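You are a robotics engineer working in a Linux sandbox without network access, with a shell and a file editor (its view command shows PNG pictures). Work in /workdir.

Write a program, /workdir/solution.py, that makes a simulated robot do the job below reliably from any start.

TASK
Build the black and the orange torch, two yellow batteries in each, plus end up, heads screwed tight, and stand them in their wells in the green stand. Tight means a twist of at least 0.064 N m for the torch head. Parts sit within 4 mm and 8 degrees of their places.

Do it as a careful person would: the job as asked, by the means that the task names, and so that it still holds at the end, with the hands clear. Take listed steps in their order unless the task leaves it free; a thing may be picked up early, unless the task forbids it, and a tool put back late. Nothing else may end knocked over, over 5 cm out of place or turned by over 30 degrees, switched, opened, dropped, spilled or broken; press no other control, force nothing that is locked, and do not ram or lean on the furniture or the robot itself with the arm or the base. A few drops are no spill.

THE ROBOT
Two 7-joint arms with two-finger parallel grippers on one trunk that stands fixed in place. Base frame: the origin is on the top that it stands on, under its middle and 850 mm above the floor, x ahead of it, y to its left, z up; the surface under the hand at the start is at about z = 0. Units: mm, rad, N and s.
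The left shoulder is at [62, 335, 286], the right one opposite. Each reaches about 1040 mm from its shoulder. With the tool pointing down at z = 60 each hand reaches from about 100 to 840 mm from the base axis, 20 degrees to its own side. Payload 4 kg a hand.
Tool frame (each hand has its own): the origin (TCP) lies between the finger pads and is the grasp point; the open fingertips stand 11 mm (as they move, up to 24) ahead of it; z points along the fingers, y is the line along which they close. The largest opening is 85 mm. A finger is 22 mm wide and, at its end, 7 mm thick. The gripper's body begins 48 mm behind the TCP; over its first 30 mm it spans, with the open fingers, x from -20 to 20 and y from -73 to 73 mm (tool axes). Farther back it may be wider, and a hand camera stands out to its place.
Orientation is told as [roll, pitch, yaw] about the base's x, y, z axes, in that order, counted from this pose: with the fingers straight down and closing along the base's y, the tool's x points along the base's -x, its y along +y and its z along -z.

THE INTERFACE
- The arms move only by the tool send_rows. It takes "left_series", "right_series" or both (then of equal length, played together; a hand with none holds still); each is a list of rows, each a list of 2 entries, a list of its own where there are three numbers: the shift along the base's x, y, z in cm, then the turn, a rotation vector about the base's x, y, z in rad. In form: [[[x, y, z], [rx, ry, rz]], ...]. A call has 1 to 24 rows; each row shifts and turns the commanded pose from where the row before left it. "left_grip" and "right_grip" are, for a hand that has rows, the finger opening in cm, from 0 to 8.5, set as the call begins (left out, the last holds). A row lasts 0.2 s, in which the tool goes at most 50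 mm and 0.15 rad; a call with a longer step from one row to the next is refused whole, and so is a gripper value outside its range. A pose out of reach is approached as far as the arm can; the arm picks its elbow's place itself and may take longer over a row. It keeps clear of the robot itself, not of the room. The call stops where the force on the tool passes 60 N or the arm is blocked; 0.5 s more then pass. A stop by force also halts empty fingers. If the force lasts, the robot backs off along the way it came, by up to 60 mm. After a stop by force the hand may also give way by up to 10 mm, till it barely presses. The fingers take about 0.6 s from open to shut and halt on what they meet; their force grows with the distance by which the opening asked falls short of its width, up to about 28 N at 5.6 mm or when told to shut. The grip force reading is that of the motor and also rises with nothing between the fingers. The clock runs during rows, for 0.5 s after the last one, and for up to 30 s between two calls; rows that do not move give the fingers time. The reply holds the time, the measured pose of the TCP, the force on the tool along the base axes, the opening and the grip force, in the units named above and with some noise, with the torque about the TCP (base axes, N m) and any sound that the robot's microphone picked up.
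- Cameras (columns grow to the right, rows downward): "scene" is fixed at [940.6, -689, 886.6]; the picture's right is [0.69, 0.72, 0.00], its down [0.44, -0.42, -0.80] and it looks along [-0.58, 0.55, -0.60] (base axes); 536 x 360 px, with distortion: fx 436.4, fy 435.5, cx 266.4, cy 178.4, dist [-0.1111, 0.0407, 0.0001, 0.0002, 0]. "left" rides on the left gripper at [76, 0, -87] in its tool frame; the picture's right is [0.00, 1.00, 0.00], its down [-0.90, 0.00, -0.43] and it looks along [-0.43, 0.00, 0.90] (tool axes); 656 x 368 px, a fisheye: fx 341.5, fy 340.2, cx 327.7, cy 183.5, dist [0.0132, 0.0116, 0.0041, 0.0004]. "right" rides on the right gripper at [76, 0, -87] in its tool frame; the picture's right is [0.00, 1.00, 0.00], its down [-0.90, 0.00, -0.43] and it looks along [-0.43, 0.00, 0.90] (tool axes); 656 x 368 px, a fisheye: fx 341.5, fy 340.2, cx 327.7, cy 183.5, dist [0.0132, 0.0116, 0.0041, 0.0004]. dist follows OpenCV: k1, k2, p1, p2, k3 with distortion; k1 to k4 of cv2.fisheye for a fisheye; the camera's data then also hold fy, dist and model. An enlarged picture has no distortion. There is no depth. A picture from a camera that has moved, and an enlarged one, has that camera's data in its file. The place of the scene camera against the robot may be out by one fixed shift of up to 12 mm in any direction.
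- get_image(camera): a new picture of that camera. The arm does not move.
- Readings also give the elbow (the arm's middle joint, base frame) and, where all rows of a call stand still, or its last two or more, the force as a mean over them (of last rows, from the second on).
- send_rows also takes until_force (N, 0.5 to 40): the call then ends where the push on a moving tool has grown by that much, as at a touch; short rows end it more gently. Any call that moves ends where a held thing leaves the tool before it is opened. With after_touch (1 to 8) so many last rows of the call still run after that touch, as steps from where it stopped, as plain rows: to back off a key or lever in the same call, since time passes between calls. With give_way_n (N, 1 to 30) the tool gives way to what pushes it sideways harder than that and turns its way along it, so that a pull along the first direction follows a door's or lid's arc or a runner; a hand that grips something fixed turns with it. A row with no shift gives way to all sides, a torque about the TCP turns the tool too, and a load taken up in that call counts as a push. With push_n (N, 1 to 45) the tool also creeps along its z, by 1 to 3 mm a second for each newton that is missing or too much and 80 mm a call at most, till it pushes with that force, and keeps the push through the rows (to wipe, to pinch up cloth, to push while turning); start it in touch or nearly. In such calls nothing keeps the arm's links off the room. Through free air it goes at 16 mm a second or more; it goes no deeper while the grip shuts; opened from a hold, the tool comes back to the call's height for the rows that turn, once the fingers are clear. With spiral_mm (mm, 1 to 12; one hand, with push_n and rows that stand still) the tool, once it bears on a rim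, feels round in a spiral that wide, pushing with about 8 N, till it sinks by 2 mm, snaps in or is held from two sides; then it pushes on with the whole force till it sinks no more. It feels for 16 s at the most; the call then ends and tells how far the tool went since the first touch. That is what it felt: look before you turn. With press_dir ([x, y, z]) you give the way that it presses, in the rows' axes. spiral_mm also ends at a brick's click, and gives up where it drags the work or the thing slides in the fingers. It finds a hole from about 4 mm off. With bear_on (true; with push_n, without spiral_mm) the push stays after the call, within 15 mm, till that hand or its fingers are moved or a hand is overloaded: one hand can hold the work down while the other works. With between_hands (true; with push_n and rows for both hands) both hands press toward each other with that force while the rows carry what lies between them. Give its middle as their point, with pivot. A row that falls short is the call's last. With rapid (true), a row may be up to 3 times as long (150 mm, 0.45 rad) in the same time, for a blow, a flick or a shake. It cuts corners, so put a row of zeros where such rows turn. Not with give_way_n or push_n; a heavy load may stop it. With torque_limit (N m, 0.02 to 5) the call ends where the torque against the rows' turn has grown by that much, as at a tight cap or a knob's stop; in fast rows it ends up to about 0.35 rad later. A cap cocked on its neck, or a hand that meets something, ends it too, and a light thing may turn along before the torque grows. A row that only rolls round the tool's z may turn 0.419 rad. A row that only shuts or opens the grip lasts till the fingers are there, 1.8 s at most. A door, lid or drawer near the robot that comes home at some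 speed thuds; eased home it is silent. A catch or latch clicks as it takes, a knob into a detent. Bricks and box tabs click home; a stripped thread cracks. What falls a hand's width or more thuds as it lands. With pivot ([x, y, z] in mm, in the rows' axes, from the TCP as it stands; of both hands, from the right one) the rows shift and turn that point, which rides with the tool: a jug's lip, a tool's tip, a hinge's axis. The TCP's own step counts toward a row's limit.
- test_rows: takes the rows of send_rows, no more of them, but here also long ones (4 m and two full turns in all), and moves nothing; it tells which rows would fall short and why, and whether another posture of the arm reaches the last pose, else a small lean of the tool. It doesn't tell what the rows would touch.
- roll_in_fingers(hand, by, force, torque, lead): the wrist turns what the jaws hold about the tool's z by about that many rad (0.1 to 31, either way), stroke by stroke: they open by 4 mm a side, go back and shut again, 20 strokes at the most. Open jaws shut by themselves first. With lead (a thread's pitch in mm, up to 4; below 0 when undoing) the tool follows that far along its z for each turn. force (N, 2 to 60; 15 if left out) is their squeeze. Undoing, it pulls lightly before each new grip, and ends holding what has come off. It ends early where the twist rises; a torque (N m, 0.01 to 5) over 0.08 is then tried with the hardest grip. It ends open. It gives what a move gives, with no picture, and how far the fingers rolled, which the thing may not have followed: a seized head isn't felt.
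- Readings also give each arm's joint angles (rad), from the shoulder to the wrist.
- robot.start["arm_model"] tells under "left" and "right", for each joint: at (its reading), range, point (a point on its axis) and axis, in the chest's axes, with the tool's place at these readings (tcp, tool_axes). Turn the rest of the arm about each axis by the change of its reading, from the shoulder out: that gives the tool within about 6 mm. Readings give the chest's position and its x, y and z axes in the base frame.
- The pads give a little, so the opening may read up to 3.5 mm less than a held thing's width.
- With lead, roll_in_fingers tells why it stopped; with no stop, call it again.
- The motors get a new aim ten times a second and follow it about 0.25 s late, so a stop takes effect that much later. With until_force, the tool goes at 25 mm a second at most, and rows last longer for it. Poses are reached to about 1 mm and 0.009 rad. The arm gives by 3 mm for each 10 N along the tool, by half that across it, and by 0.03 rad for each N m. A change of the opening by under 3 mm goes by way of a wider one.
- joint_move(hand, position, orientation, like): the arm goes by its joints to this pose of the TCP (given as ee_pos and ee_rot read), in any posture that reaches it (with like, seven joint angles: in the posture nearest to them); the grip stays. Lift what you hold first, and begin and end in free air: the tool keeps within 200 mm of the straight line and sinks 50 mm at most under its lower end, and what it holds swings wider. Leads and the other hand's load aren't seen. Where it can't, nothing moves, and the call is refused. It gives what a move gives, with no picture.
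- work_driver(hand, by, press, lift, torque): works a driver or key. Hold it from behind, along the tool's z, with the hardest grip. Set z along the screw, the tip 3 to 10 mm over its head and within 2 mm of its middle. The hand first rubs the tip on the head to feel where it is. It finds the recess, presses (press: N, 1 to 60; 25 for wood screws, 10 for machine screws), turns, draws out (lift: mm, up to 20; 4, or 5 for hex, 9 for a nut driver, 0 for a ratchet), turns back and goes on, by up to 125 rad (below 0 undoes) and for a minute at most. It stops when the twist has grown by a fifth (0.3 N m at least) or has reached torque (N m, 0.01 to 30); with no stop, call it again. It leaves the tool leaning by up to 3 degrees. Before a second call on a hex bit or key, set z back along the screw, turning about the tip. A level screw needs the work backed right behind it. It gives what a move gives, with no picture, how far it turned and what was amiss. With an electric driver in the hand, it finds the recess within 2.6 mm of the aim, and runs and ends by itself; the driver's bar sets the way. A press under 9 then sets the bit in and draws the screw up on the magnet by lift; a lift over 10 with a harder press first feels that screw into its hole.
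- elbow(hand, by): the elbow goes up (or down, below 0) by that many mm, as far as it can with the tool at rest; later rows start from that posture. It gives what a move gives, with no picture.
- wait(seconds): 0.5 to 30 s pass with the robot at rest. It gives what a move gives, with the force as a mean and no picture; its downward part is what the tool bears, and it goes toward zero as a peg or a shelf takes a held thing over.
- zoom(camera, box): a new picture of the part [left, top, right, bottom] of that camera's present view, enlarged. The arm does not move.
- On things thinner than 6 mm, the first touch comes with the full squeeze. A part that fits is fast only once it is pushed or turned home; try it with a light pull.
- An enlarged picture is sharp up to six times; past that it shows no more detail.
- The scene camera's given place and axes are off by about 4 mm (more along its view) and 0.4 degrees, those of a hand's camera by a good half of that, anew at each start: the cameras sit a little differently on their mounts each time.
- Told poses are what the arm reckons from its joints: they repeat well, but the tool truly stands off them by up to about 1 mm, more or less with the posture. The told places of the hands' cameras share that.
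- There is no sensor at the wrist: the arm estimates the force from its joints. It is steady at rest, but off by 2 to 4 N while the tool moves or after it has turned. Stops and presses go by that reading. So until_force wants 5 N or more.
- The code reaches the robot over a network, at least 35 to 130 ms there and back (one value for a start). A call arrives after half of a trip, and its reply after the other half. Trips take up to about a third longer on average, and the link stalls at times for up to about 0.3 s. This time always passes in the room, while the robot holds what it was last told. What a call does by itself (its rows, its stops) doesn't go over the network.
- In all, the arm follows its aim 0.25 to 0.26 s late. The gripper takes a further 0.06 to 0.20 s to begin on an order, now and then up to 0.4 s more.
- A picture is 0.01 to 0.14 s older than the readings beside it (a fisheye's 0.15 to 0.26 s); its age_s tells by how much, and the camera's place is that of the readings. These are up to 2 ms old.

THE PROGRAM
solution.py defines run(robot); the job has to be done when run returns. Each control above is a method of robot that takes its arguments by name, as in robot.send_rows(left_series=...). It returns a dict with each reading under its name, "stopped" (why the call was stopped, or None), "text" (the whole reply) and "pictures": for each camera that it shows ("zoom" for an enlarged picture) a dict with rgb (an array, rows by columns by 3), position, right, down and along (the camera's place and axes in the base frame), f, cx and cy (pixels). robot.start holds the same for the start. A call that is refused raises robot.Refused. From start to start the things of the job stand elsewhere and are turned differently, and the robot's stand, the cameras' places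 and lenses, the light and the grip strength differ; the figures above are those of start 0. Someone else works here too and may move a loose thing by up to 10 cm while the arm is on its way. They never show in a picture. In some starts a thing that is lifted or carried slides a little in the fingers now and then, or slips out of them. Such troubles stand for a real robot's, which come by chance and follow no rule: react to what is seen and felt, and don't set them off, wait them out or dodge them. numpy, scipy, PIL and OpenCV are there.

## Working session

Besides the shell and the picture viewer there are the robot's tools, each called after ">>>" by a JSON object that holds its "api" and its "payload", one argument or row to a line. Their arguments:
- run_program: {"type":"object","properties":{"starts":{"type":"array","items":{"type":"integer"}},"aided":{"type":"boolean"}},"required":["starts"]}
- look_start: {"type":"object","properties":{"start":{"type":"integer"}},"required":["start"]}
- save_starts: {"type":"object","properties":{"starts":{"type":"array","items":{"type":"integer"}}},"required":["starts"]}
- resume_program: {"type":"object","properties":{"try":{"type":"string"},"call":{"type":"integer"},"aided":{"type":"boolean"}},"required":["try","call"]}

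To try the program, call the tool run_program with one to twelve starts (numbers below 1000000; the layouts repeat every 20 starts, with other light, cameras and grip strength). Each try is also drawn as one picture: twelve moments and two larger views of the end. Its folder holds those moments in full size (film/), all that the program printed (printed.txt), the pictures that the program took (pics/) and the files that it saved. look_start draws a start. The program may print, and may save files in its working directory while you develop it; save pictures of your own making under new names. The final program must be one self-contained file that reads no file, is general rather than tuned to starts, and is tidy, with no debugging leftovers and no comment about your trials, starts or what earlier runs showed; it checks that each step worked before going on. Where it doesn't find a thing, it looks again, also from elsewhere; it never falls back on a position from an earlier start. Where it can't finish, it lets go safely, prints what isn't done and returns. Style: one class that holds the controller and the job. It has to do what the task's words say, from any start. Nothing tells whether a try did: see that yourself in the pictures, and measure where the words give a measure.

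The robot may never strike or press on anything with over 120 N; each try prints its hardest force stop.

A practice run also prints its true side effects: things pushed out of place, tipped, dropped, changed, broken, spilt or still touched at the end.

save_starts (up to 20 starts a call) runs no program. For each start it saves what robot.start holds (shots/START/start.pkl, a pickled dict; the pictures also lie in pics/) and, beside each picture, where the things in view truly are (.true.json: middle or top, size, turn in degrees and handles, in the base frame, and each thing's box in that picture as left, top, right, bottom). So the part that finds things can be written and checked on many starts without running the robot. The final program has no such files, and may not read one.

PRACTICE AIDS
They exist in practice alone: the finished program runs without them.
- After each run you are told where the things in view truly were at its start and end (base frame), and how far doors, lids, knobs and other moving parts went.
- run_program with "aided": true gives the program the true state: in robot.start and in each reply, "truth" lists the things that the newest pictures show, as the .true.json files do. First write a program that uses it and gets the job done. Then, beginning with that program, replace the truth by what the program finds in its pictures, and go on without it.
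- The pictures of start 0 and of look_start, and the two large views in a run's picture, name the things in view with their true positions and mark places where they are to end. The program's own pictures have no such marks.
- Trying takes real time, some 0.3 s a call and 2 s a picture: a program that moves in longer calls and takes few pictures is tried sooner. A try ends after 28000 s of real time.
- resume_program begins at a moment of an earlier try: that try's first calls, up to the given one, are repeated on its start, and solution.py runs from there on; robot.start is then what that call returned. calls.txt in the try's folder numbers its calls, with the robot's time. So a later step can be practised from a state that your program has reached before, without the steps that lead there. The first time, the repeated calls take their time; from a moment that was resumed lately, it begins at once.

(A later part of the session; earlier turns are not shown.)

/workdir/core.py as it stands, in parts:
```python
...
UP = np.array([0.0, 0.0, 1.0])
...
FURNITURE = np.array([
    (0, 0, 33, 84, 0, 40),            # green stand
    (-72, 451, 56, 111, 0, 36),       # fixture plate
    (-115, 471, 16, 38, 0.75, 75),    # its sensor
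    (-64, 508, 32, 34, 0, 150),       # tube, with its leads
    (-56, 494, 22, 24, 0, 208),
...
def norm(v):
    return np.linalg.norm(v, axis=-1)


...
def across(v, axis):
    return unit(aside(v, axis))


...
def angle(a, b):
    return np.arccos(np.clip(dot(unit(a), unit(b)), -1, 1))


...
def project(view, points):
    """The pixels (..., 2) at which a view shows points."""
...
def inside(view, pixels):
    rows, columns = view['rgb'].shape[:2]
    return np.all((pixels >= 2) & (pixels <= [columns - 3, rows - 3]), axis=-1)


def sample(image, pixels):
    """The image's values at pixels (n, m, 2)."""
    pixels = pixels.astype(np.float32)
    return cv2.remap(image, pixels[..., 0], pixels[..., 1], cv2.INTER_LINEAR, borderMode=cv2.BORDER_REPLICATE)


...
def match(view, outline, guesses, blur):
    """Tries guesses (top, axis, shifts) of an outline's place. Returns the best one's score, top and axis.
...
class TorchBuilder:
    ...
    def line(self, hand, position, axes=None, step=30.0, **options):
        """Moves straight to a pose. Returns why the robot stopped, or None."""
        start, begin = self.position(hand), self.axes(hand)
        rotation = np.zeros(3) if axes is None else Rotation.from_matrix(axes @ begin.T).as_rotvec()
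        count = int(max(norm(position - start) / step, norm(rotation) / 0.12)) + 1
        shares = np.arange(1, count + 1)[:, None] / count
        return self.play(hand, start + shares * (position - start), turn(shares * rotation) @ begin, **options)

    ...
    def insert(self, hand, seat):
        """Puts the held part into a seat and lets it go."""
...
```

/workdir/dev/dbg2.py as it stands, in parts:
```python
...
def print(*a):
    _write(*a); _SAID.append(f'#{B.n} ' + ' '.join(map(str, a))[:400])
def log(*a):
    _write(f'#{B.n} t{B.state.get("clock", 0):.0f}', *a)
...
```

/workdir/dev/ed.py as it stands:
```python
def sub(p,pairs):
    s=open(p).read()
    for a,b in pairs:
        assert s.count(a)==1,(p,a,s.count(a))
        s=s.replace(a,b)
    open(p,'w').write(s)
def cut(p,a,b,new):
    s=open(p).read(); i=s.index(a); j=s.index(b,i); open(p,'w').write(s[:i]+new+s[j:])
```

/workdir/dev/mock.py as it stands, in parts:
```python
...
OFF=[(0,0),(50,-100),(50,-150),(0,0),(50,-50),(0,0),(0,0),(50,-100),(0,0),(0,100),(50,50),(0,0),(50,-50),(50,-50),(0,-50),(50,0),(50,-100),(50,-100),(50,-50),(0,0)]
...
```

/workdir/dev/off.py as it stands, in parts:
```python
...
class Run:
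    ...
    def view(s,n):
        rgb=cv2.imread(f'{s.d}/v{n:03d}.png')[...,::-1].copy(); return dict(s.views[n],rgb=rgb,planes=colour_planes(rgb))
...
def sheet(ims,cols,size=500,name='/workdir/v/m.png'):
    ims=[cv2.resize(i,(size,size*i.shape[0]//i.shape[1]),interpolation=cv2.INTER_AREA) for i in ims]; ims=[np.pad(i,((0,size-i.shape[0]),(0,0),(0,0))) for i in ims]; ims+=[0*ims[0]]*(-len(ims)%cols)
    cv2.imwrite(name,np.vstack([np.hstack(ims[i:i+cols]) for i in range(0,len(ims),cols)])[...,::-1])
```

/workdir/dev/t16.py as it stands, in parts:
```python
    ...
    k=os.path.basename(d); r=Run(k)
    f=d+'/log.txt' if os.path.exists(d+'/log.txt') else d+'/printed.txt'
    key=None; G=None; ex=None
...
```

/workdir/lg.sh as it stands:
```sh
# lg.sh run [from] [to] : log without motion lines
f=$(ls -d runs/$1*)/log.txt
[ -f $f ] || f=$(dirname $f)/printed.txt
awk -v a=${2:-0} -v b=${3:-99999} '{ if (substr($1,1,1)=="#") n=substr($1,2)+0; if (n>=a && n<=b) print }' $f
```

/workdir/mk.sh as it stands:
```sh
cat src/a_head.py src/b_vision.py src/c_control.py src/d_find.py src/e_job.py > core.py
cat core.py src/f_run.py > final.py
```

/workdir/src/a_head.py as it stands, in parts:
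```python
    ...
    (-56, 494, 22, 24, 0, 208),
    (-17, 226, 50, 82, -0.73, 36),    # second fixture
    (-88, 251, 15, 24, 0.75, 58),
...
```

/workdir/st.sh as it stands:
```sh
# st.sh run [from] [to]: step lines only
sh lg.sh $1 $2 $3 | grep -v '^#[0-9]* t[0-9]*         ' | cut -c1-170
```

View /workdir/v/m.png

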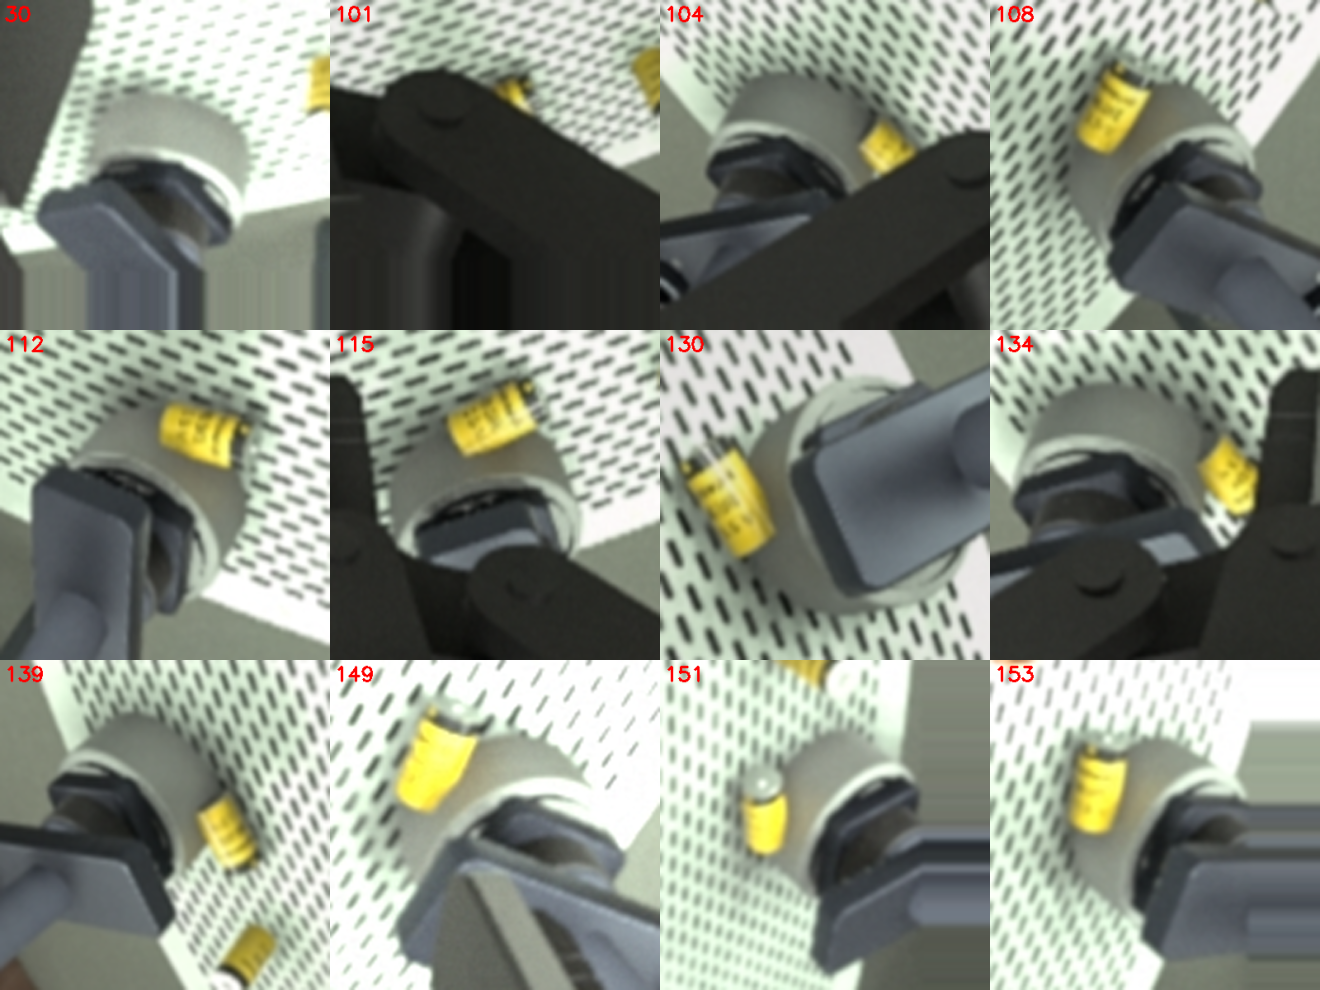

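```bash
cd /workdir && cat dev/mock.py; cat dev/mock2.py; ls runs/018_start57/*.pkl runs/018_start68/*.pkl; sh st.sh 018_start57 0 56 | grep -i "camera\|fit black rim\|= \[<fit"
```

```text
"""kinematic stand-in: checks that the planners find ways on all layouts"""
import sys,pickle,json,time; sys.path.insert(0,'.')
from core import *
import core,warnings; warnings.simplefilter('ignore')
def truth(s):
    seen={}
    for c in ['scene','left','right']:
        for t in json.load(open(f'shots/{s}/pics/000_{c}.true.json'))['things']:
            seen[(t['name'],tuple(t.get('centre',[])))]=t
    return list(seen.values())
OFF=[(0,0),(50,-100),(50,-150),(0,0),(50,-50),(0,0),(0,0),(50,-100),(0,0),(0,100),(50,50),(0,0),(50,-50),(50,-50),(0,-50),(50,0),(50,-100),(50,-100),(50,-50),(0,0)]
class Rob:
    Refused=ValueError
    def __init__(s,n): s.start=pickle.load(open(f'shots/{n}/start.pkl','rb')); s.t=0; s.n=0
    def send_rows(s,**a):
        b=s.b; out={'stopped':None}; s.n+=1
        for h in HANDS:
            if h+'_series' not in a: continue
            p,R=b.position(h),b.axes(h); q=b.present_roll(h)
            for sh,ro in a[h+'_series']:
                assert norm(np.array(sh))<=5 and norm(np.array(ro))<=.15,(sh,ro)
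                p=p+np.array(sh)*10; R=turn(ro)@R; s.t+=.2
                r=b.roll(h,p,R); q=r+2*np.pi*np.round((q-r)/2/np.pi)
                m=b.reach_margin(h,p,R)
                if s.n>4 and (m<-8 or abs(q)>2.95): print('   !! reach',h,p.round(),round(m),round(q,2))
            s.t+=.6
            out[h+'_ee_pos']=p; out[h+'_ee_rot']=Rotation.from_matrix(R@TOOL_DOWN.T).as_euler('xyz')
            out[h+'_joint angles']=[0]*6+[q*b.roll_sign[h]]; out[h+'_elbow']=b.posture(h,p,R[:,2])[0]
            if h+'_grip' in a: out[h+'_grip_width']=a[h+'_grip']*10 or 42.6; s.t+=.8
        return out
    def roll_in_fingers(s,**a):
        s.k=getattr(s,'k',0)+1; s.t+=20
        return {'fingers rolled':5.6 if s.k%2 else .03,'stopped':'twist'}
    def wait(s,**a): return {'stopped':None}
class M(TorchBuilder):
    log=True
    def __init__(s,n,rng=None):
        r=Rob(n); super().__init__(r); r.b=s; s.n=n; s.rng=rng; s.carries=0; s.notes=[]
    def spot_wells(s,c):
        o=np.array([*OFF[s.n],0]); return np.array([395.5,-268,40])+o,np.array([395.5,-184,40])+o
    def search(s,wanted):
        T=truth(s.n); it=s.lookouts(None); [next(it) for _ in range(4)]
        bs=[t['centre'] for t in T if t['name']=='long life battery']
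        while len(bs)<4: bs.append([150,60*len(bs)-120,25]); s.notes.append('fake battery')
        for p in wanted:
            if p.kind=='battery': c=bs.pop()
            elif p.kind=='barrel': c=([t['centre'] for t in T if t['name']=='torch barrel' and t['tilt']<3]+[[200,-50,0]])[0]
            else: c=([t['centre'] for t in T if t['name']=='torch head' and t['centre'][2]<20]+[[150,-150,0]])[0]
            p.top=np.array([c[0],c[1],p.length],float)
    def close_up(s,*a): return None
    def straighten(s,h): pass
    def examine(s,h,p):
        if p.kind=='barrel' and p.key is None: p.key=around(UP,12)[s.n%12]
    def gauge(s,h): return True
    def count_batteries(s,barrel):
        s.vantage(barrel.top,barrel.axis[None],170); barrel.cnt=getattr(barrel,'cnt',0)+1; return barrel.cnt
    def calibrate(s,hand,name,top,axis):
        try: super().calibrate(hand,name,top,axis)
        except (TypeError,AttributeError): pass
        return Fit(top,axis,1,100,None),[None]
    def take(s,h,part,pose):
        s.state[h+'_grip_width']=2*part.radius; g=s.grip; s.grip=lambda *a:None
        r=super().take(h,part,pose); del s.grip; s.carries+=1
        a=s.hold[h].axis; s.notes.append(f"{str(part)[0]}{part.kind[:3]}:{h[0]}{np.degrees(np.arctan2(-a[0],-a[2])):.0f}"); return r
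    def lower(s,h,seat,depth): return super().lower(h,seat,min(depth,seat.depth))
    def set_down(s,h,seat=None): super().set_down(h,seat); s.notes.append('(down)')
class V(dict): pass
core.fit_standing=lambda v,o,top,axis,span,doubt=0: Fit(top,axis,1,100,None)
core.fit_mount=lambda v,t,o,axis: Fit(t[0],axis,1,100,np.zeros(6))
core.fit=lambda v,o,top,axis,*a,**k: Fit(top,axis,1,100,np.zeros(6))
core.match=lambda v,o,g,b:(1,g[0][0],g[0][1])
core.find_tab=lambda v,b: across(np.array([-1,-.15,0]),b.axis)
M.close_up=lambda s,c,*a: {}
def cal(s,hand,name,top,axis):
    try: TorchBuilder.calibrate(s,hand,name,top,axis)
    except KeyError: pass
    return Fit(top,axis,1,100,None),[None]
M.calibrate=cal
if __name__=='__main__':
    for n in map(int,sys.argv[1:]):
        t=time.time(); b=M(n); b.work(); print(n,OFF[n],'sim %.0f'%b.robot.t,'calls',b.robot.n,'cpu %.0f'%(time.time()-t),b.carries,' '.join(b.notes),flush=True)
"""fallen parts: how often does the planner get them to their seat?"""
from mock import *
import collections,io,contextlib
def scene(n,rng,kind):
    b=M(n); 
    with contextlib.redirect_stdout(io.StringIO()): b.survey()
    bar=b.part('black','barrel'); rim=lambda d,f: Seat('black rim',bar.top,bar.axis,d,f)
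    if kind=='battery': p=b.parts[rng.integers(4)]; seat=rim(24,False)
    if kind=='head': p=b.part('orange','head'); seat=rim(7.4,True)
    if kind=='barrel': p=b.part('orange','barrel'); seat=b.tube; b.parts.remove(bar); b.parts.remove(b.part('black','head'))
    if kind=='torch':
        p=b.part('black','head'); p.kind='torch'; p.top=bar.top; seat=b.wells['black']; b.parts.remove(bar)
    a,c=p.top*[1,1,0],seat.top*[1,1,0]
    while True:
        mid=a+(c-a)*rng.random()**1.5+[*rng.normal(0,45,2),min(p.radius,19) if kind=='torch' else p.radius]; az=rng.random()*7
        p.axis=np.array([np.cos(az),np.sin(az),0]); p.top=mid+p.axis*p.length/2; sp=p.spheres()/[1,1,1,1.1]
        if box_gaps(sp,np.vstack([b.boxes[b.boxes[:,5]>5],MOUNTS]))>0 and sphere_gaps(sp,np.concatenate(b.loose_spheres([p])))>0: break
    return b,p,seat
M.examine=lambda s,h,p: setattr(p,'key',around(UP,12)[s.rng.integers(12)]) if p.kind=='barrel' and p.key is None and not p.lying else None
def g(s,h):
    o=s.hold[h]
    if o.kind=='barrel' and o.key is None and dot(unit(s.camera[h]['eye']-o.top),o.axis)>.25: o.key=around(o.axis,12)[s.rng.integers(12)]
    return True
M.gauge=g
core.find_tab=lambda v,b: across(np.array([-1,-.15,0]),b.axis) if b.colour=='black' else around(b.axis,12)[np.random.randint(12)]
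old=M.search
def search(s,w):
    if len(w)==1: raise Missing('lost')
    old(s,w)
M.search=search
if __name__=='__main__':
  for kind in sys.argv[1].split(','):
    C=collections.Counter()
    for k in range(int(sys.argv[2]),int(sys.argv[3])):
        rng=np.random.default_rng(k); b,p,seat=scene(k%20,rng,kind); b.rng=rng; mid=p.middle; ax=p.axis; f=io.StringIO(); t=time.process_time()
        try:
            with contextlib.redirect_stdout(f): b.bring(p,seat,lambda:True)
            ok='ok'
        except Trouble as e: ok='FAIL'
        key=ok+' '+' '.join(x.split(':')[-1][1:].replace('-0','0') if ':' in x else x for x in b.notes if 'fake' not in x); C[key]+=1
        if ok!='ok' or f.getvalue(): print(kind,k,ok,(mid-[*OFF[k%20],0]).round(),ax.round(1),OFF[k%20],key[:40],list(dict.fromkeys(f.getvalue().split('\n')))[:3],'cpu %.0f'%(time.process_time()-t))
    print(kind,C.most_common())
runs/018_start57/s053_bring.pkl
runs/018_start57/s053_load_batteries.pkl
runs/018_start57/s053_mount_barrel.pkl
runs/018_start57/s073_bring.pkl
runs/018_start57/views.pkl
runs/018_start68/s048_bring.pkl
runs/018_start68/s048_load_batteries.pkl
runs/018_start68/s048_mount_barrel.pkl
runs/018_start68/s073_bring.pkl
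runs/018_start68/s096_bring.pkl
runs/018_start68/s096_fit_head.pkl
runs/018_start68/s146_bring.pkl
runs/018_start68/s146_stand.pkl
runs/018_start68/s168_bring.pkl
runs/018_start68/s168_mount_barrel.pkl
runs/018_start68/s197_bring.pkl
runs/018_start68/s197_load_batteries.pkl
runs/018_start68/views.pkl
#36 t33  = [<fit [ 445.07 -366.62   39.98] [0. 0. 1.] 0.89 m[-0.67 -2.79 -0.52 -0.01 -0.01  0.  ]> [. . . . .]]
#36 t33 camera [ 74.84  -3.67 -87.22]
#42 t50       fit black rim top [395.67 166.53 217.09] axis [ 0.07 -0.12  0.99] share 0.90 n 105
#44 t53       fit black rim top [394.54 167.   218.01] axis [ 0.07 -0.12  0.99] share 0.92 n 105
#47 t56       fit black rim top [389.28 165.77 218.16] axis [ 0.07 -0.12  0.99] share 0.94 n 105
#51 t62       fit black rim top [390.49 160.22 217.78] axis [ 0.07 -0.12  0.99] share 0.92 n 105
#53 t64       fit black rim top [391.9  159.57 217.21] axis [ 0.07 -0.12  0.99] share 0.90 n 105
#53 t64       fit black rim top [393.2  162.89 221.4 ] axis [ 0.07 -0.12  0.99] share 0.91 n 525
#53 t64  = [<fit [393.2  162.89 221.4 ] [ 0.07 -0.12  0.99] 0.91 m[ 4.17 -1.45 -3.32  0.   -0.    0.  ]> [. . . . .]]
#53 t64 camera [ 79.85  -0.21 -88.85]
```

```bash
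cd /workdir && python3 - <<'E'
import sys; sys.path.insert(0,'dev')
from off import *
r=Run('018_start57'); a=[r.view(k)['rgb'] for k in (76,77,86,97)]
r=Run('018_start68'); a+=[r.view(k)['rgb'] for k in (205,213)]
sheet(a,3,500)
E
```

```text
(no output)
```

View /workdir/v/m.png

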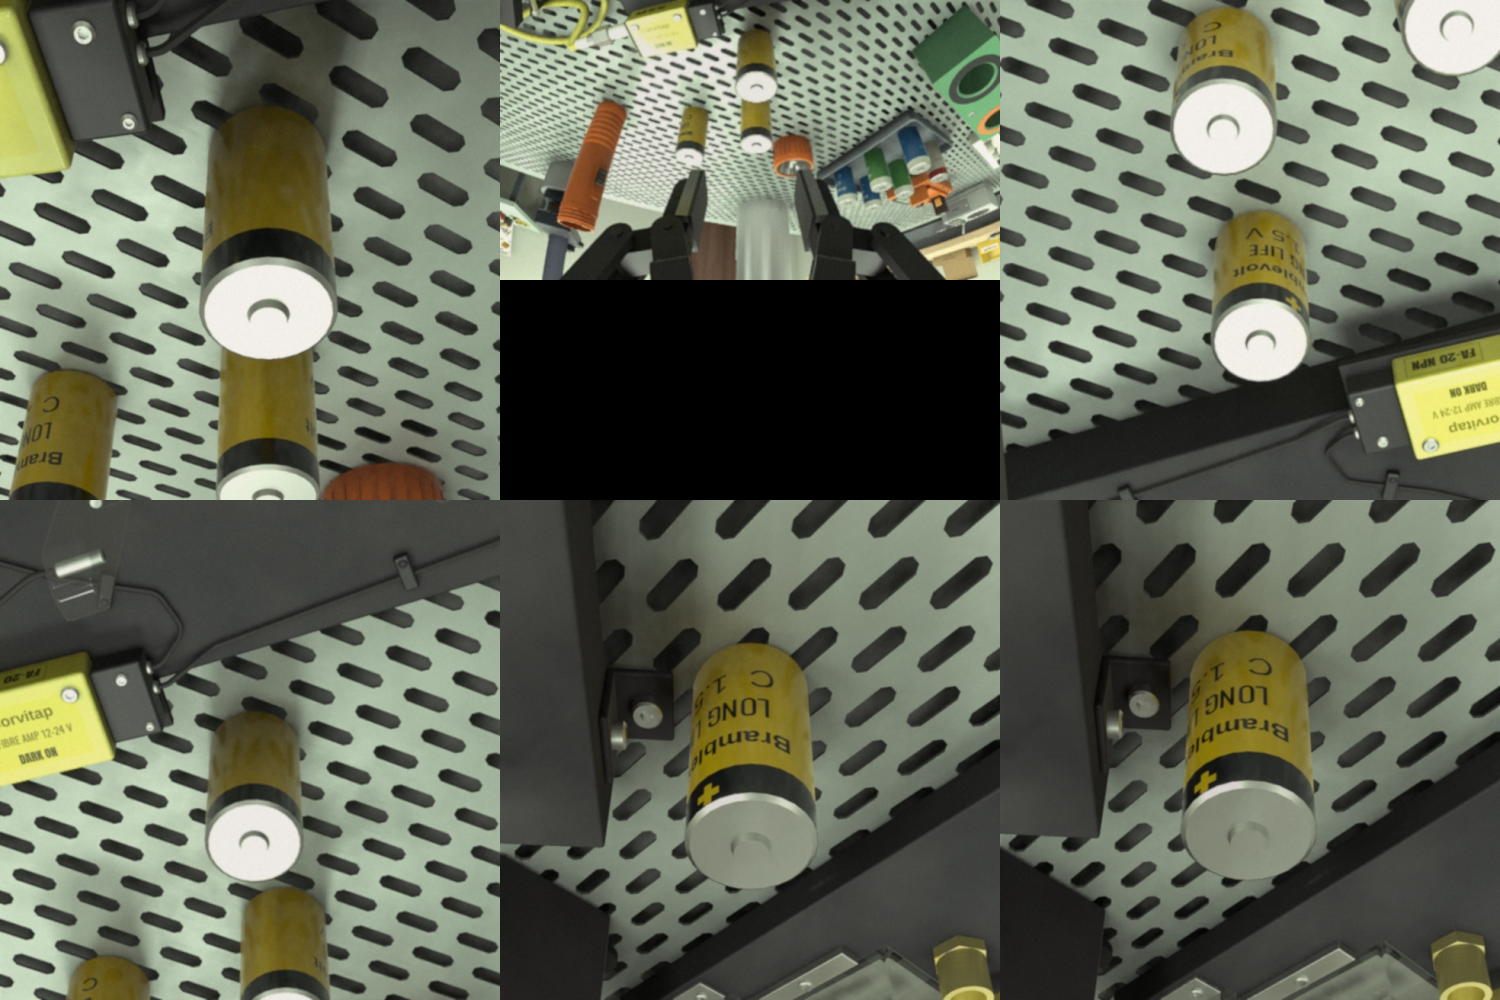

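```bash
cd /workdir && cat > dev/t18.py <<'E'
import sys,re; sys.path.insert(0,'dev')
from off import *
for d in sorted(glob.glob('runs/'+sys.argv[1]+'*')):
    r=Run(d.split('/')[1]); L=open(d+'/log.txt').read().split('\n'); out={'left':[],'right':[]}
    for i,l in enumerate(L):
        m=re.match(r'#(\d+) t\d+ +examine (left|right) <(yellow battery|orange head|orange barrel)',l)
        if m:
            n=int(m[1])+1; F=[f for f in r.fits if f[0]==n]
            if not F or n not in r.truths or not r.truths[n]: continue
            f=max(F,key=lambda f:f[4])
            if f[4]<.7 or abs(f[3][2])<.995: continue
            v=r.views[n]; c=[np.array(t['centre'])+UP*t['size'][2]/2 for t in r.truths[n] if 'centre' in t and norm((np.array(t['centre'])-f[2])[:2])<8 and t['name'] in('long life battery','torch head','torch barrel')]
            if c:
                s=f[2]-v['eye']; top=f[2]+s*(c[0][2]-f[2][2])/s[2]
                e=(top-c[0]); x=across(v['tool'][:,0],UP); out[m[2]].append(f'({e@x:+.1f},{e@np.cross(UP,x):+.1f})t{np.degrees(angle(v["tool"][:,2],-UP)):.0f}')
    cams=[re.sub(r'.*camera ','',l) for l in L if ' camera [' in l]
    print(d[5:],'R',cams[0],' '.join(out['right']),'| L',cams[1],' '.join(out['left']))
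E
python3 dev/t18.py 018; python3 dev/t18.py 017
```

```text
018_start52 R [ 79.03  -0.72 -89.02] (-0.2,+0.2)t15 (+2.3,+0.9)t15 | L [ 74.36   0.2  -84.23] (+1.0,-1.5)t0 (+2.6,-1.3)t15 (+0.5,+2.0)t0 (-1.0,-1.2)t0
018_start55 R [ 74.99   1.19 -86.94]  | L [ 79.77  -0.02 -90.31] (+1.5,+0.3)t0 (+1.2,-0.6)t1 (+1.3,+0.1)t0 (+2.5,+0.2)t0 (+0.7,+2.2)t0 (+2.5,+0.2)t14 (+1.0,+0.1)t0
018_start57 R [ 74.84  -3.67 -87.22]  | L [ 79.85  -0.21 -88.85] (+2.9,-1.8)t15 (+3.5,-1.4)t30
018_start60 R [ 74.27   1.1  -87.64]  | L [ 76.99   0.05 -88.27] (+1.3,+0.2)t0 (+1.4,+0.7)t15 (-1.0,+0.8)t0 (+0.9,+0.0)t0 (+0.7,+1.2)t1 (+0.0,+1.2)t0
018_start62 R [ 77.03   1.31 -88.22]  | L [ 78.38   0.35 -86.13] (+1.7,+0.1)t0
018_start63 R [ 71.96  -0.92 -85.23] (-0.5,+0.4)t15 (+0.6,-0.6)t15 (+1.1,-0.4)t30 (-0.3,+0.2)t15 | L [ 76.31  -0.17 -85.78] (+0.9,-0.6)t15 (+1.5,+0.2)t15 (+1.6,+0.7)t15
018_start64 R [ 75.37   0.46 -84.66] (-0.9,-0.5)t15 (+1.6,+0.2)t15 (+0.3,+0.9)t15 (+0.6,+0.1)t15 | L [ 76.58  -2.38 -85.28] (+1.3,-0.3)t15 (+1.6,+1.3)t0
018_start66 R [ 76.32  -2.94 -86.25]  | L [ 75.65   2.78 -87.35] (+0.8,-0.8)t0 (+1.0,+0.4)t0 (-0.1,-0.2)t0 (+1.2,+0.4)t0 (+0.7,-0.4)t0 (+0.7,-1.0)t0
018_start67 R [ 74.96   1.3  -85.77] (-0.3,+0.6)t30 (+1.8,+0.4)t15 (+0.9,+0.4)t15 (+1.1,+0.2)t15 | L [ 75.71   2.39 -84.69] (+0.9,-0.2)t15 (+0.6,-0.7)t0
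018_start68 R [ 75.37  -2.12 -88.43] (+1.0,+0.5)t15 (+1.0,+0.1)t15 (+2.0,+0.6)t30 (+1.6,+1.0)t30 (+1.8,+1.0)t30 (+1.6,+1.0)t30 (+1.4,+0.7)t30 (+0.9,+1.1)t30 (+1.1,+0.8)t30 (+1.2,+1.4)t30 (+1.8,+0.9)t30 (+1.2,+0.8)t30 (+1.6,+1.0)t30 (+1.5,+1.0)t30 (+1.1,+0.4)t30 (+1.6,+1.1)t30 (+1.3,+0.8)t30 (+1.6,+1.1)t30 (+1.3,+1.3)t30 (+1.0,+1.3)t30 (+1.3,+1.1)t30 (+0.7,+0.2)t30 | L [ 76.58  -0.6  -82.6 ] (+1.0,-0.4)t0
018_start69 R [ 74.71   0.71 -82.29]  | L [ 77.49  -1.07 -87.62] (+1.8,-0.3)t15 (+1.6,+0.1)t15 (+0.2,+0.4)t15 (+2.2,+0.6)t30 (+0.9,-0.5)t0 (+0.8,-0.1)t16
018_start70 R [ 72.54   0.54 -86.79] (+0.8,-0.8)t15 | L [ 77.44   1.5  -87.31] (+2.2,-0.8)t1 (+0.5,-0.7)t0 (+2.9,-0.6)t15 (+0.3,-2.2)t0 (+1.9,-0.1)t0
017_start52 R [ 79.52   1.54 -88.45] (-1.3,+0.4)t15 | L [ 74.71   0.04 -84.07] (+0.9,-1.4)t0 (+2.1,-0.8)t15
017_start53 R [ 72.9   -0.38 -87.67] (+28.9,+0.4)t15 | L [ 75.15   2.12 -86.13] (+2.4,+0.1)t30 (+1.4,-0.8)t0 (+1.7,-0.1)t0 (+2.6,+0.1)t0 (+0.6,+0.8)t0
017_start54 R [ 74.87  -2.14 -88.21] (+0.1,-0.8)t15 | L [ 74.86   0.55 -89.56] (+1.4,+0.7)t15 (+1.0,+0.9)t0 (+0.6,+1.4)t0 (+1.6,+1.4)t0 (+0.1,+0.7)t0
017_start55 R [ 75.55  -1.56 -86.54]  | L [ 79.37  -0.54 -90.3 ] (+1.5,-0.1)t0 (+1.1,+2.3)t0 (+1.7,+0.3)t0 (+1.3,-0.3)t15 (+1.0,-0.9)t0 (+2.3,+0.2)t0 (+2.3,-0.1)t15 (+0.7,+0.1)t0
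017_start56 R [ 78.6   -1.4  -88.16] (-0.1,-0.6)t0 (+1.5,-0.5)t15 | L [ 76.04   2.05 -85.92] (+2.5,-1.0)t0 (+1.1,-1.1)t0 (+1.0,-0.5)t0 (-0.3,-0.6)t1
017_start57 R [ 73.86  -3.41 -88.14]  | L [ 79.84  -1.41 -88.75] (+2.4,-1.2)t15 (+3.0,-0.6)t15 (+2.7,-1.6)t15
017_start58 R [ 75.34   0.57 -84.93] (-0.1,-0.6)t15 (+1.1,+0.0)t15 | L [ 76.84   0.76 -83.77] (+2.3,-0.7)t0 (+1.0,-1.8)t0 (+1.4,+1.1)t0 (+0.0,+1.9)t0
017_start59 R [ 76.6    2.35 -83.24] (+0.5,+0.6)t15 (+1.8,-0.0)t15 (+2.3,+0.6)t30 (+1.6,+0.9)t15 | L [ 76.2   -1.52 -86.05] (+0.9,-0.5)t0 (+0.8,-0.2)t0
017_start60 R [ 75.68   3.32 -86.95]  | L [ 77.38   1.25 -87.49] (+1.4,+0.3)t0 (+0.7,+1.2)t0
017_start61 R [ 78.64  -1.68 -89.56] (+0.1,+0.3)t0 (+2.0,-0.0)t15 | L [ 75.29  -0.5  -85.41] (+2.7,+0.2)t15 (+1.7,+1.1)t0 (+1.8,-0.3)t0 (+1.6,-0.9)t0
017_start64 R [ 74.17   0.3  -85.81] (+0.1,-0.1)t15 (+1.5,+0.4)t15 (+1.2,+0.8)t15 (+1.1,+0.2)t15 (+0.6,+0.6)t15 | L [ 78.31  -1.16 -83.58] (+1.8,-0.8)t15 (+1.4,+0.7)t0
017_start65 R [ 77.33   0.65 -84.45]  | L [ 75.23   2.28 -84.27] (+1.6,-0.2)t15 (+0.6,+1.1)t0 (+0.2,-0.0)t0 (+0.8,-0.1)t0 (+2.3,+0.5)t15 (+1.6,+0.8)t15
```

```bash
cd /workdir && cat > dev/ortho.py <<'E'
import sys; sys.path.insert(0,'dev')
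from off import *
from mock import OFF
def ortho(v,z,off,x0=250,x1=650,y0=-200,y1=350,s=2):
    X,Y=np.meshgrid(np.arange(x1,x0,-1/s),np.arange(y1,y0,-1/s),indexing='ij')
    P=np.dstack([X+off[0],Y+off[1],0*X+z]); px=project(v,P); im=sample(v['rgb'],px); im[~inside(v,px)]=0
    im=(255*(im/255.)**.6).astype(np.uint8)
    for b in FURNITURE:
        c,sn=np.cos(b[4]),np.sin(b[4]); pts=[(395.5+b[0]+c*a*b[2]-sn*d*b[3],-226+b[1]+sn*a*b[2]+c*d*b[3]) for a,d in((1,1),(1,-1),(-1,-1),(-1,1))]
        cv2.polylines(im,[np.int32([((y1-y)*s,(x1-x)*s) for x,y in pts])],True,(255,0,0) if abs(b[5]-z)<8 else (0,0,255),1)
    for x in range(x0//50*50,x1,50): cv2.putText(im,str(x),(0,(x1-x)*s+4),0,.4,(255,0,255),1); cv2.line(im,(28,(x1-x)*s),(36,(x1-x)*s),(255,0,255))
    for y in range(y0//50*50,y1,50): cv2.putText(im,str(y),((y1-y)*s-8,12),0,.4,(255,0,255),1); cv2.line(im,((y1-y)*s,14),((y1-y)*s,22),(255,0,255))
    return im
if __name__=='__main__':
    r=Run(sys.argv[1]); off=OFF[int(sys.argv[1].split('start')[1])%20]
    for k in sorted(r.views):
        v=r.views[k]
        if v.get('model')=='fisheye' and k: print(k,(v['eye']-[*off,0]).round(),v['axes'][:,2].round(1),end=' | ')
E
for r in 018_start62 018_start57 018_start68; do python3 dev/ortho.py $r; echo; done
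```

```text
3 [ 164. -202.  411.] [ 0.4 -0.  -0.9] | 5 [164. 177. 410.] [ 0.4 -0.  -0.9] | 7 [164. 177. 410.] [ 0.4 -0.  -0.9] | 19 [ 164. -202.  411.] [ 0.4 -0.  -0.9] | 30 [ 326. -162.  379.] [-0.4  0.2 -0.9] | 78 [354. 243. 391.] [ 0.2  0.4 -0.9] | 89 [ 52. 220. 378.] [ 0.5  0.  -0.9] | 101 [482. 133. 378.] [-0.4  0.2 -0.9] | 104 [364. 426. 379.] [-0.2 -0.4 -0.9] | 108 [362.  16. 379.] [-0.2  0.4 -0.9] | 112 [325.  11. 379.] [-0.4 -0.2 -0.9] | 115 [326. 117. 379.] [-0.4  0.2 -0.9] | 122 [ 195. -164.  380.] [ 0.4  0.2 -0.9] | 125 [194. 117. 379.] [ 0.4  0.2 -0.9] | 130 [208. 129. 379.] [-0.1 -0.1 -1. ] | 134 [207. 409. 379.] [-0.2 -0.4 -0.9] | 137 [401. 146. 379.] [ 0.  -0.5 -0.9] | 139 [400. 427. 380.] [ 0.  -0.5 -0.9] | 146 [ 207. -282.  379.] [-0.2  0.4 -0.9] | 149 [206.  -3. 379.] [-0.2  0.4 -0.9] | 151 [ 314. -282.  379.] [ 0.2  0.4 -0.9] | 153 [400. -19. 379.] [-0.   0.5 -0.9] | 
3 [ 164. -179.  430.] [ 0.4  0.  -0.9] | 5 [165. 200. 460.] [ 0.4  0.  -0.9] | 15 [ 164. -179.  430.] [ 0.4  0.  -0.9] | 77 [394.  15. 160.] [-0.7 -0.4 -0.6] | 79 [394.  15. 160.] [-0.7 -0.4 -0.6] | 85 [  96. -128.  378.] [ 0.4  0.2 -0.9] | 96 [508.  44. 379.] [-0.4 -0.2 -0.9] | 99 [389. 164. 380.] [-0.2 -0.4 -0.9] | 103 [ 216. -246.  379.] [ 0.2  0.4 -0.9] | 109 [ 344. -102.  379.] [-0.5  0.  -0.9] | 112 [325.  92. 379.] [-0.4  0.2 -0.9] | 122 [ 177. -102.  379.] [ 0.5 -0.  -0.9] | 125 [195.  93. 380.] [ 0.4  0.2 -0.9] | 128 [208. 103. 379.] [-0.1 -0.1 -1. ] | 132 [206. 383. 379.] [-0.2 -0.4 -0.9] | 136 [487. 104. 379.] [-0.2 -0.4 -0.9] | 138 [399. 401. 379.] [ 0.  -0.5 -0.9] | 145 [ 206. -307.  380.] [-0.2  0.4 -0.9] | 148 [207. -26. 379.] [-0.2  0.4 -0.9] | 150 [ 312. -306.  380.] [ 0.2  0.4 -0.9] | 152 [400. -46. 378.] [-0.   0.5 -0.9] | 
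3 [215.  10. 384.] [ 0.4  0.  -0.9] | 5 [214. 498. 437.] [ 0.4 -0.  -0.9] | 10 [215.  10. 384.] [ 0.4  0.  -0.9] | 16 [376. -64. 379.] [-0.4 -0.2 -0.9] | 
```

```bash
cd /workdir && python3 - <<'E'
import sys; sys.path.insert(0,'dev')
from ortho import *
a=ortho(Run('018_start62').view(153),36,OFF[2],250,650,-150,250); b=ortho(Run('018_start57').view(96),36,OFF[17],250,650,-150,250)
cv2.imwrite('v/m.png',np.hstack([a,b])[...,::-1])
E
```

```text
(no output)
```

View /workdir/v/m.png

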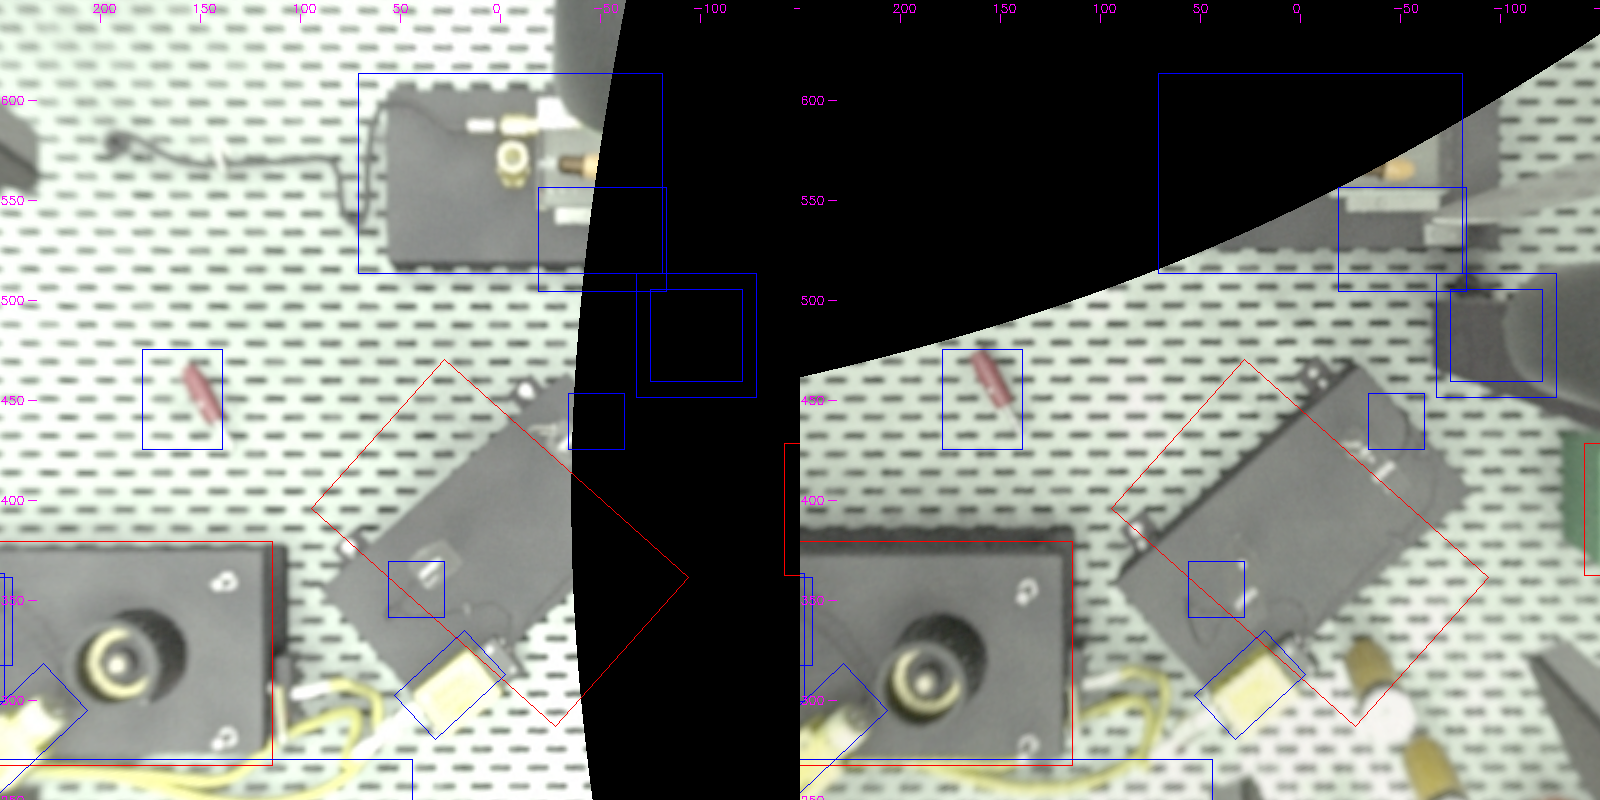

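```bash
cd /workdir && python3 - <<'E'
import sys; sys.path.insert(0,'dev')
from ed import sub
sub('src/a_head.py',[("(-17, 226, 50, 82, -0.73, 36), ","(-15, 228, 83, 44, -0.84, 36), ")])
E
sh mk.sh; python3 - <<'E'
import sys; sys.path.insert(0,'dev')
from ortho import *
a=ortho(Run('018_start62').view(151),40,OFF[2],130,580,-520,-120); b=ortho(Run('018_start57').view(150),40,OFF[17],130,580,-520,-120)
cv2.imwrite('v/m.png',np.hstack([a,b])[...,::-1])
E
```

```text
(no output)
```

View /workdir/v/m.png

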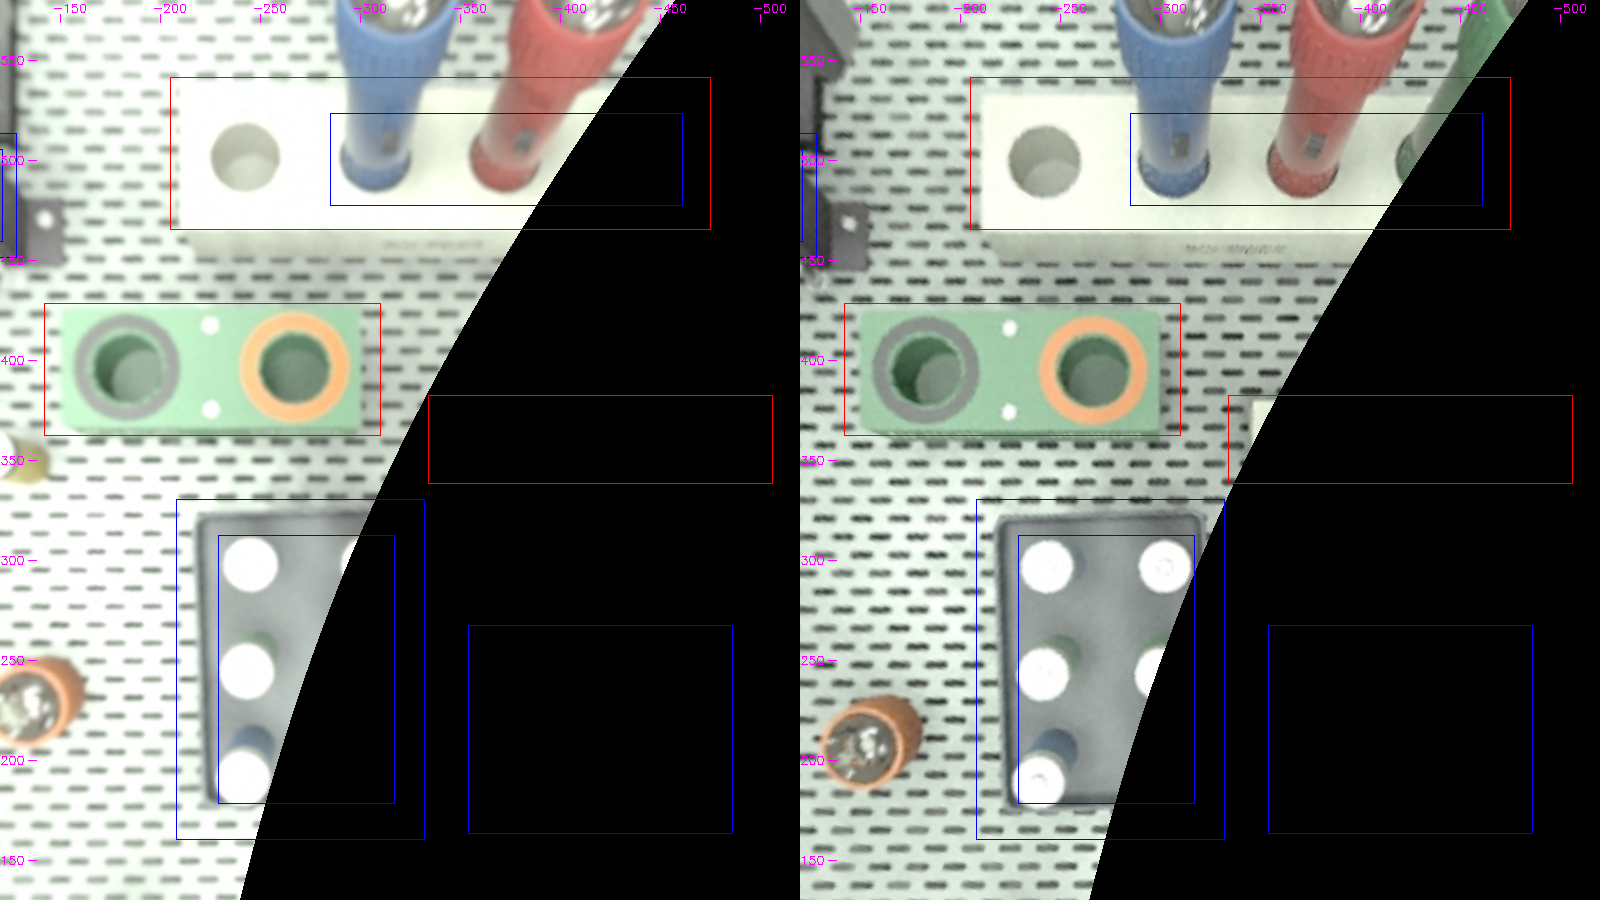

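```bash
cd /workdir && python3 - <<'E'
import sys; sys.path.insert(0,'dev')
from ortho import *
a=ortho(Run('018_start62').view(151),2,OFF[2],330,680,-300,100); b=ortho(Run('018_start57').view(136),2,OFF[17],330,680,-300,100)
c=ortho(Run('018_start62').view(146),10,OFF[2],100,450,-520,-120); d=ortho(Run('018_start57').view(138),36,OFF[17],200,550,50,450)
cv2.imwrite('v/m.png',np.vstack([np.hstack([a,b]),np.hstack([c,d])])[...,::-1])
E
```

```text
(no output)
```

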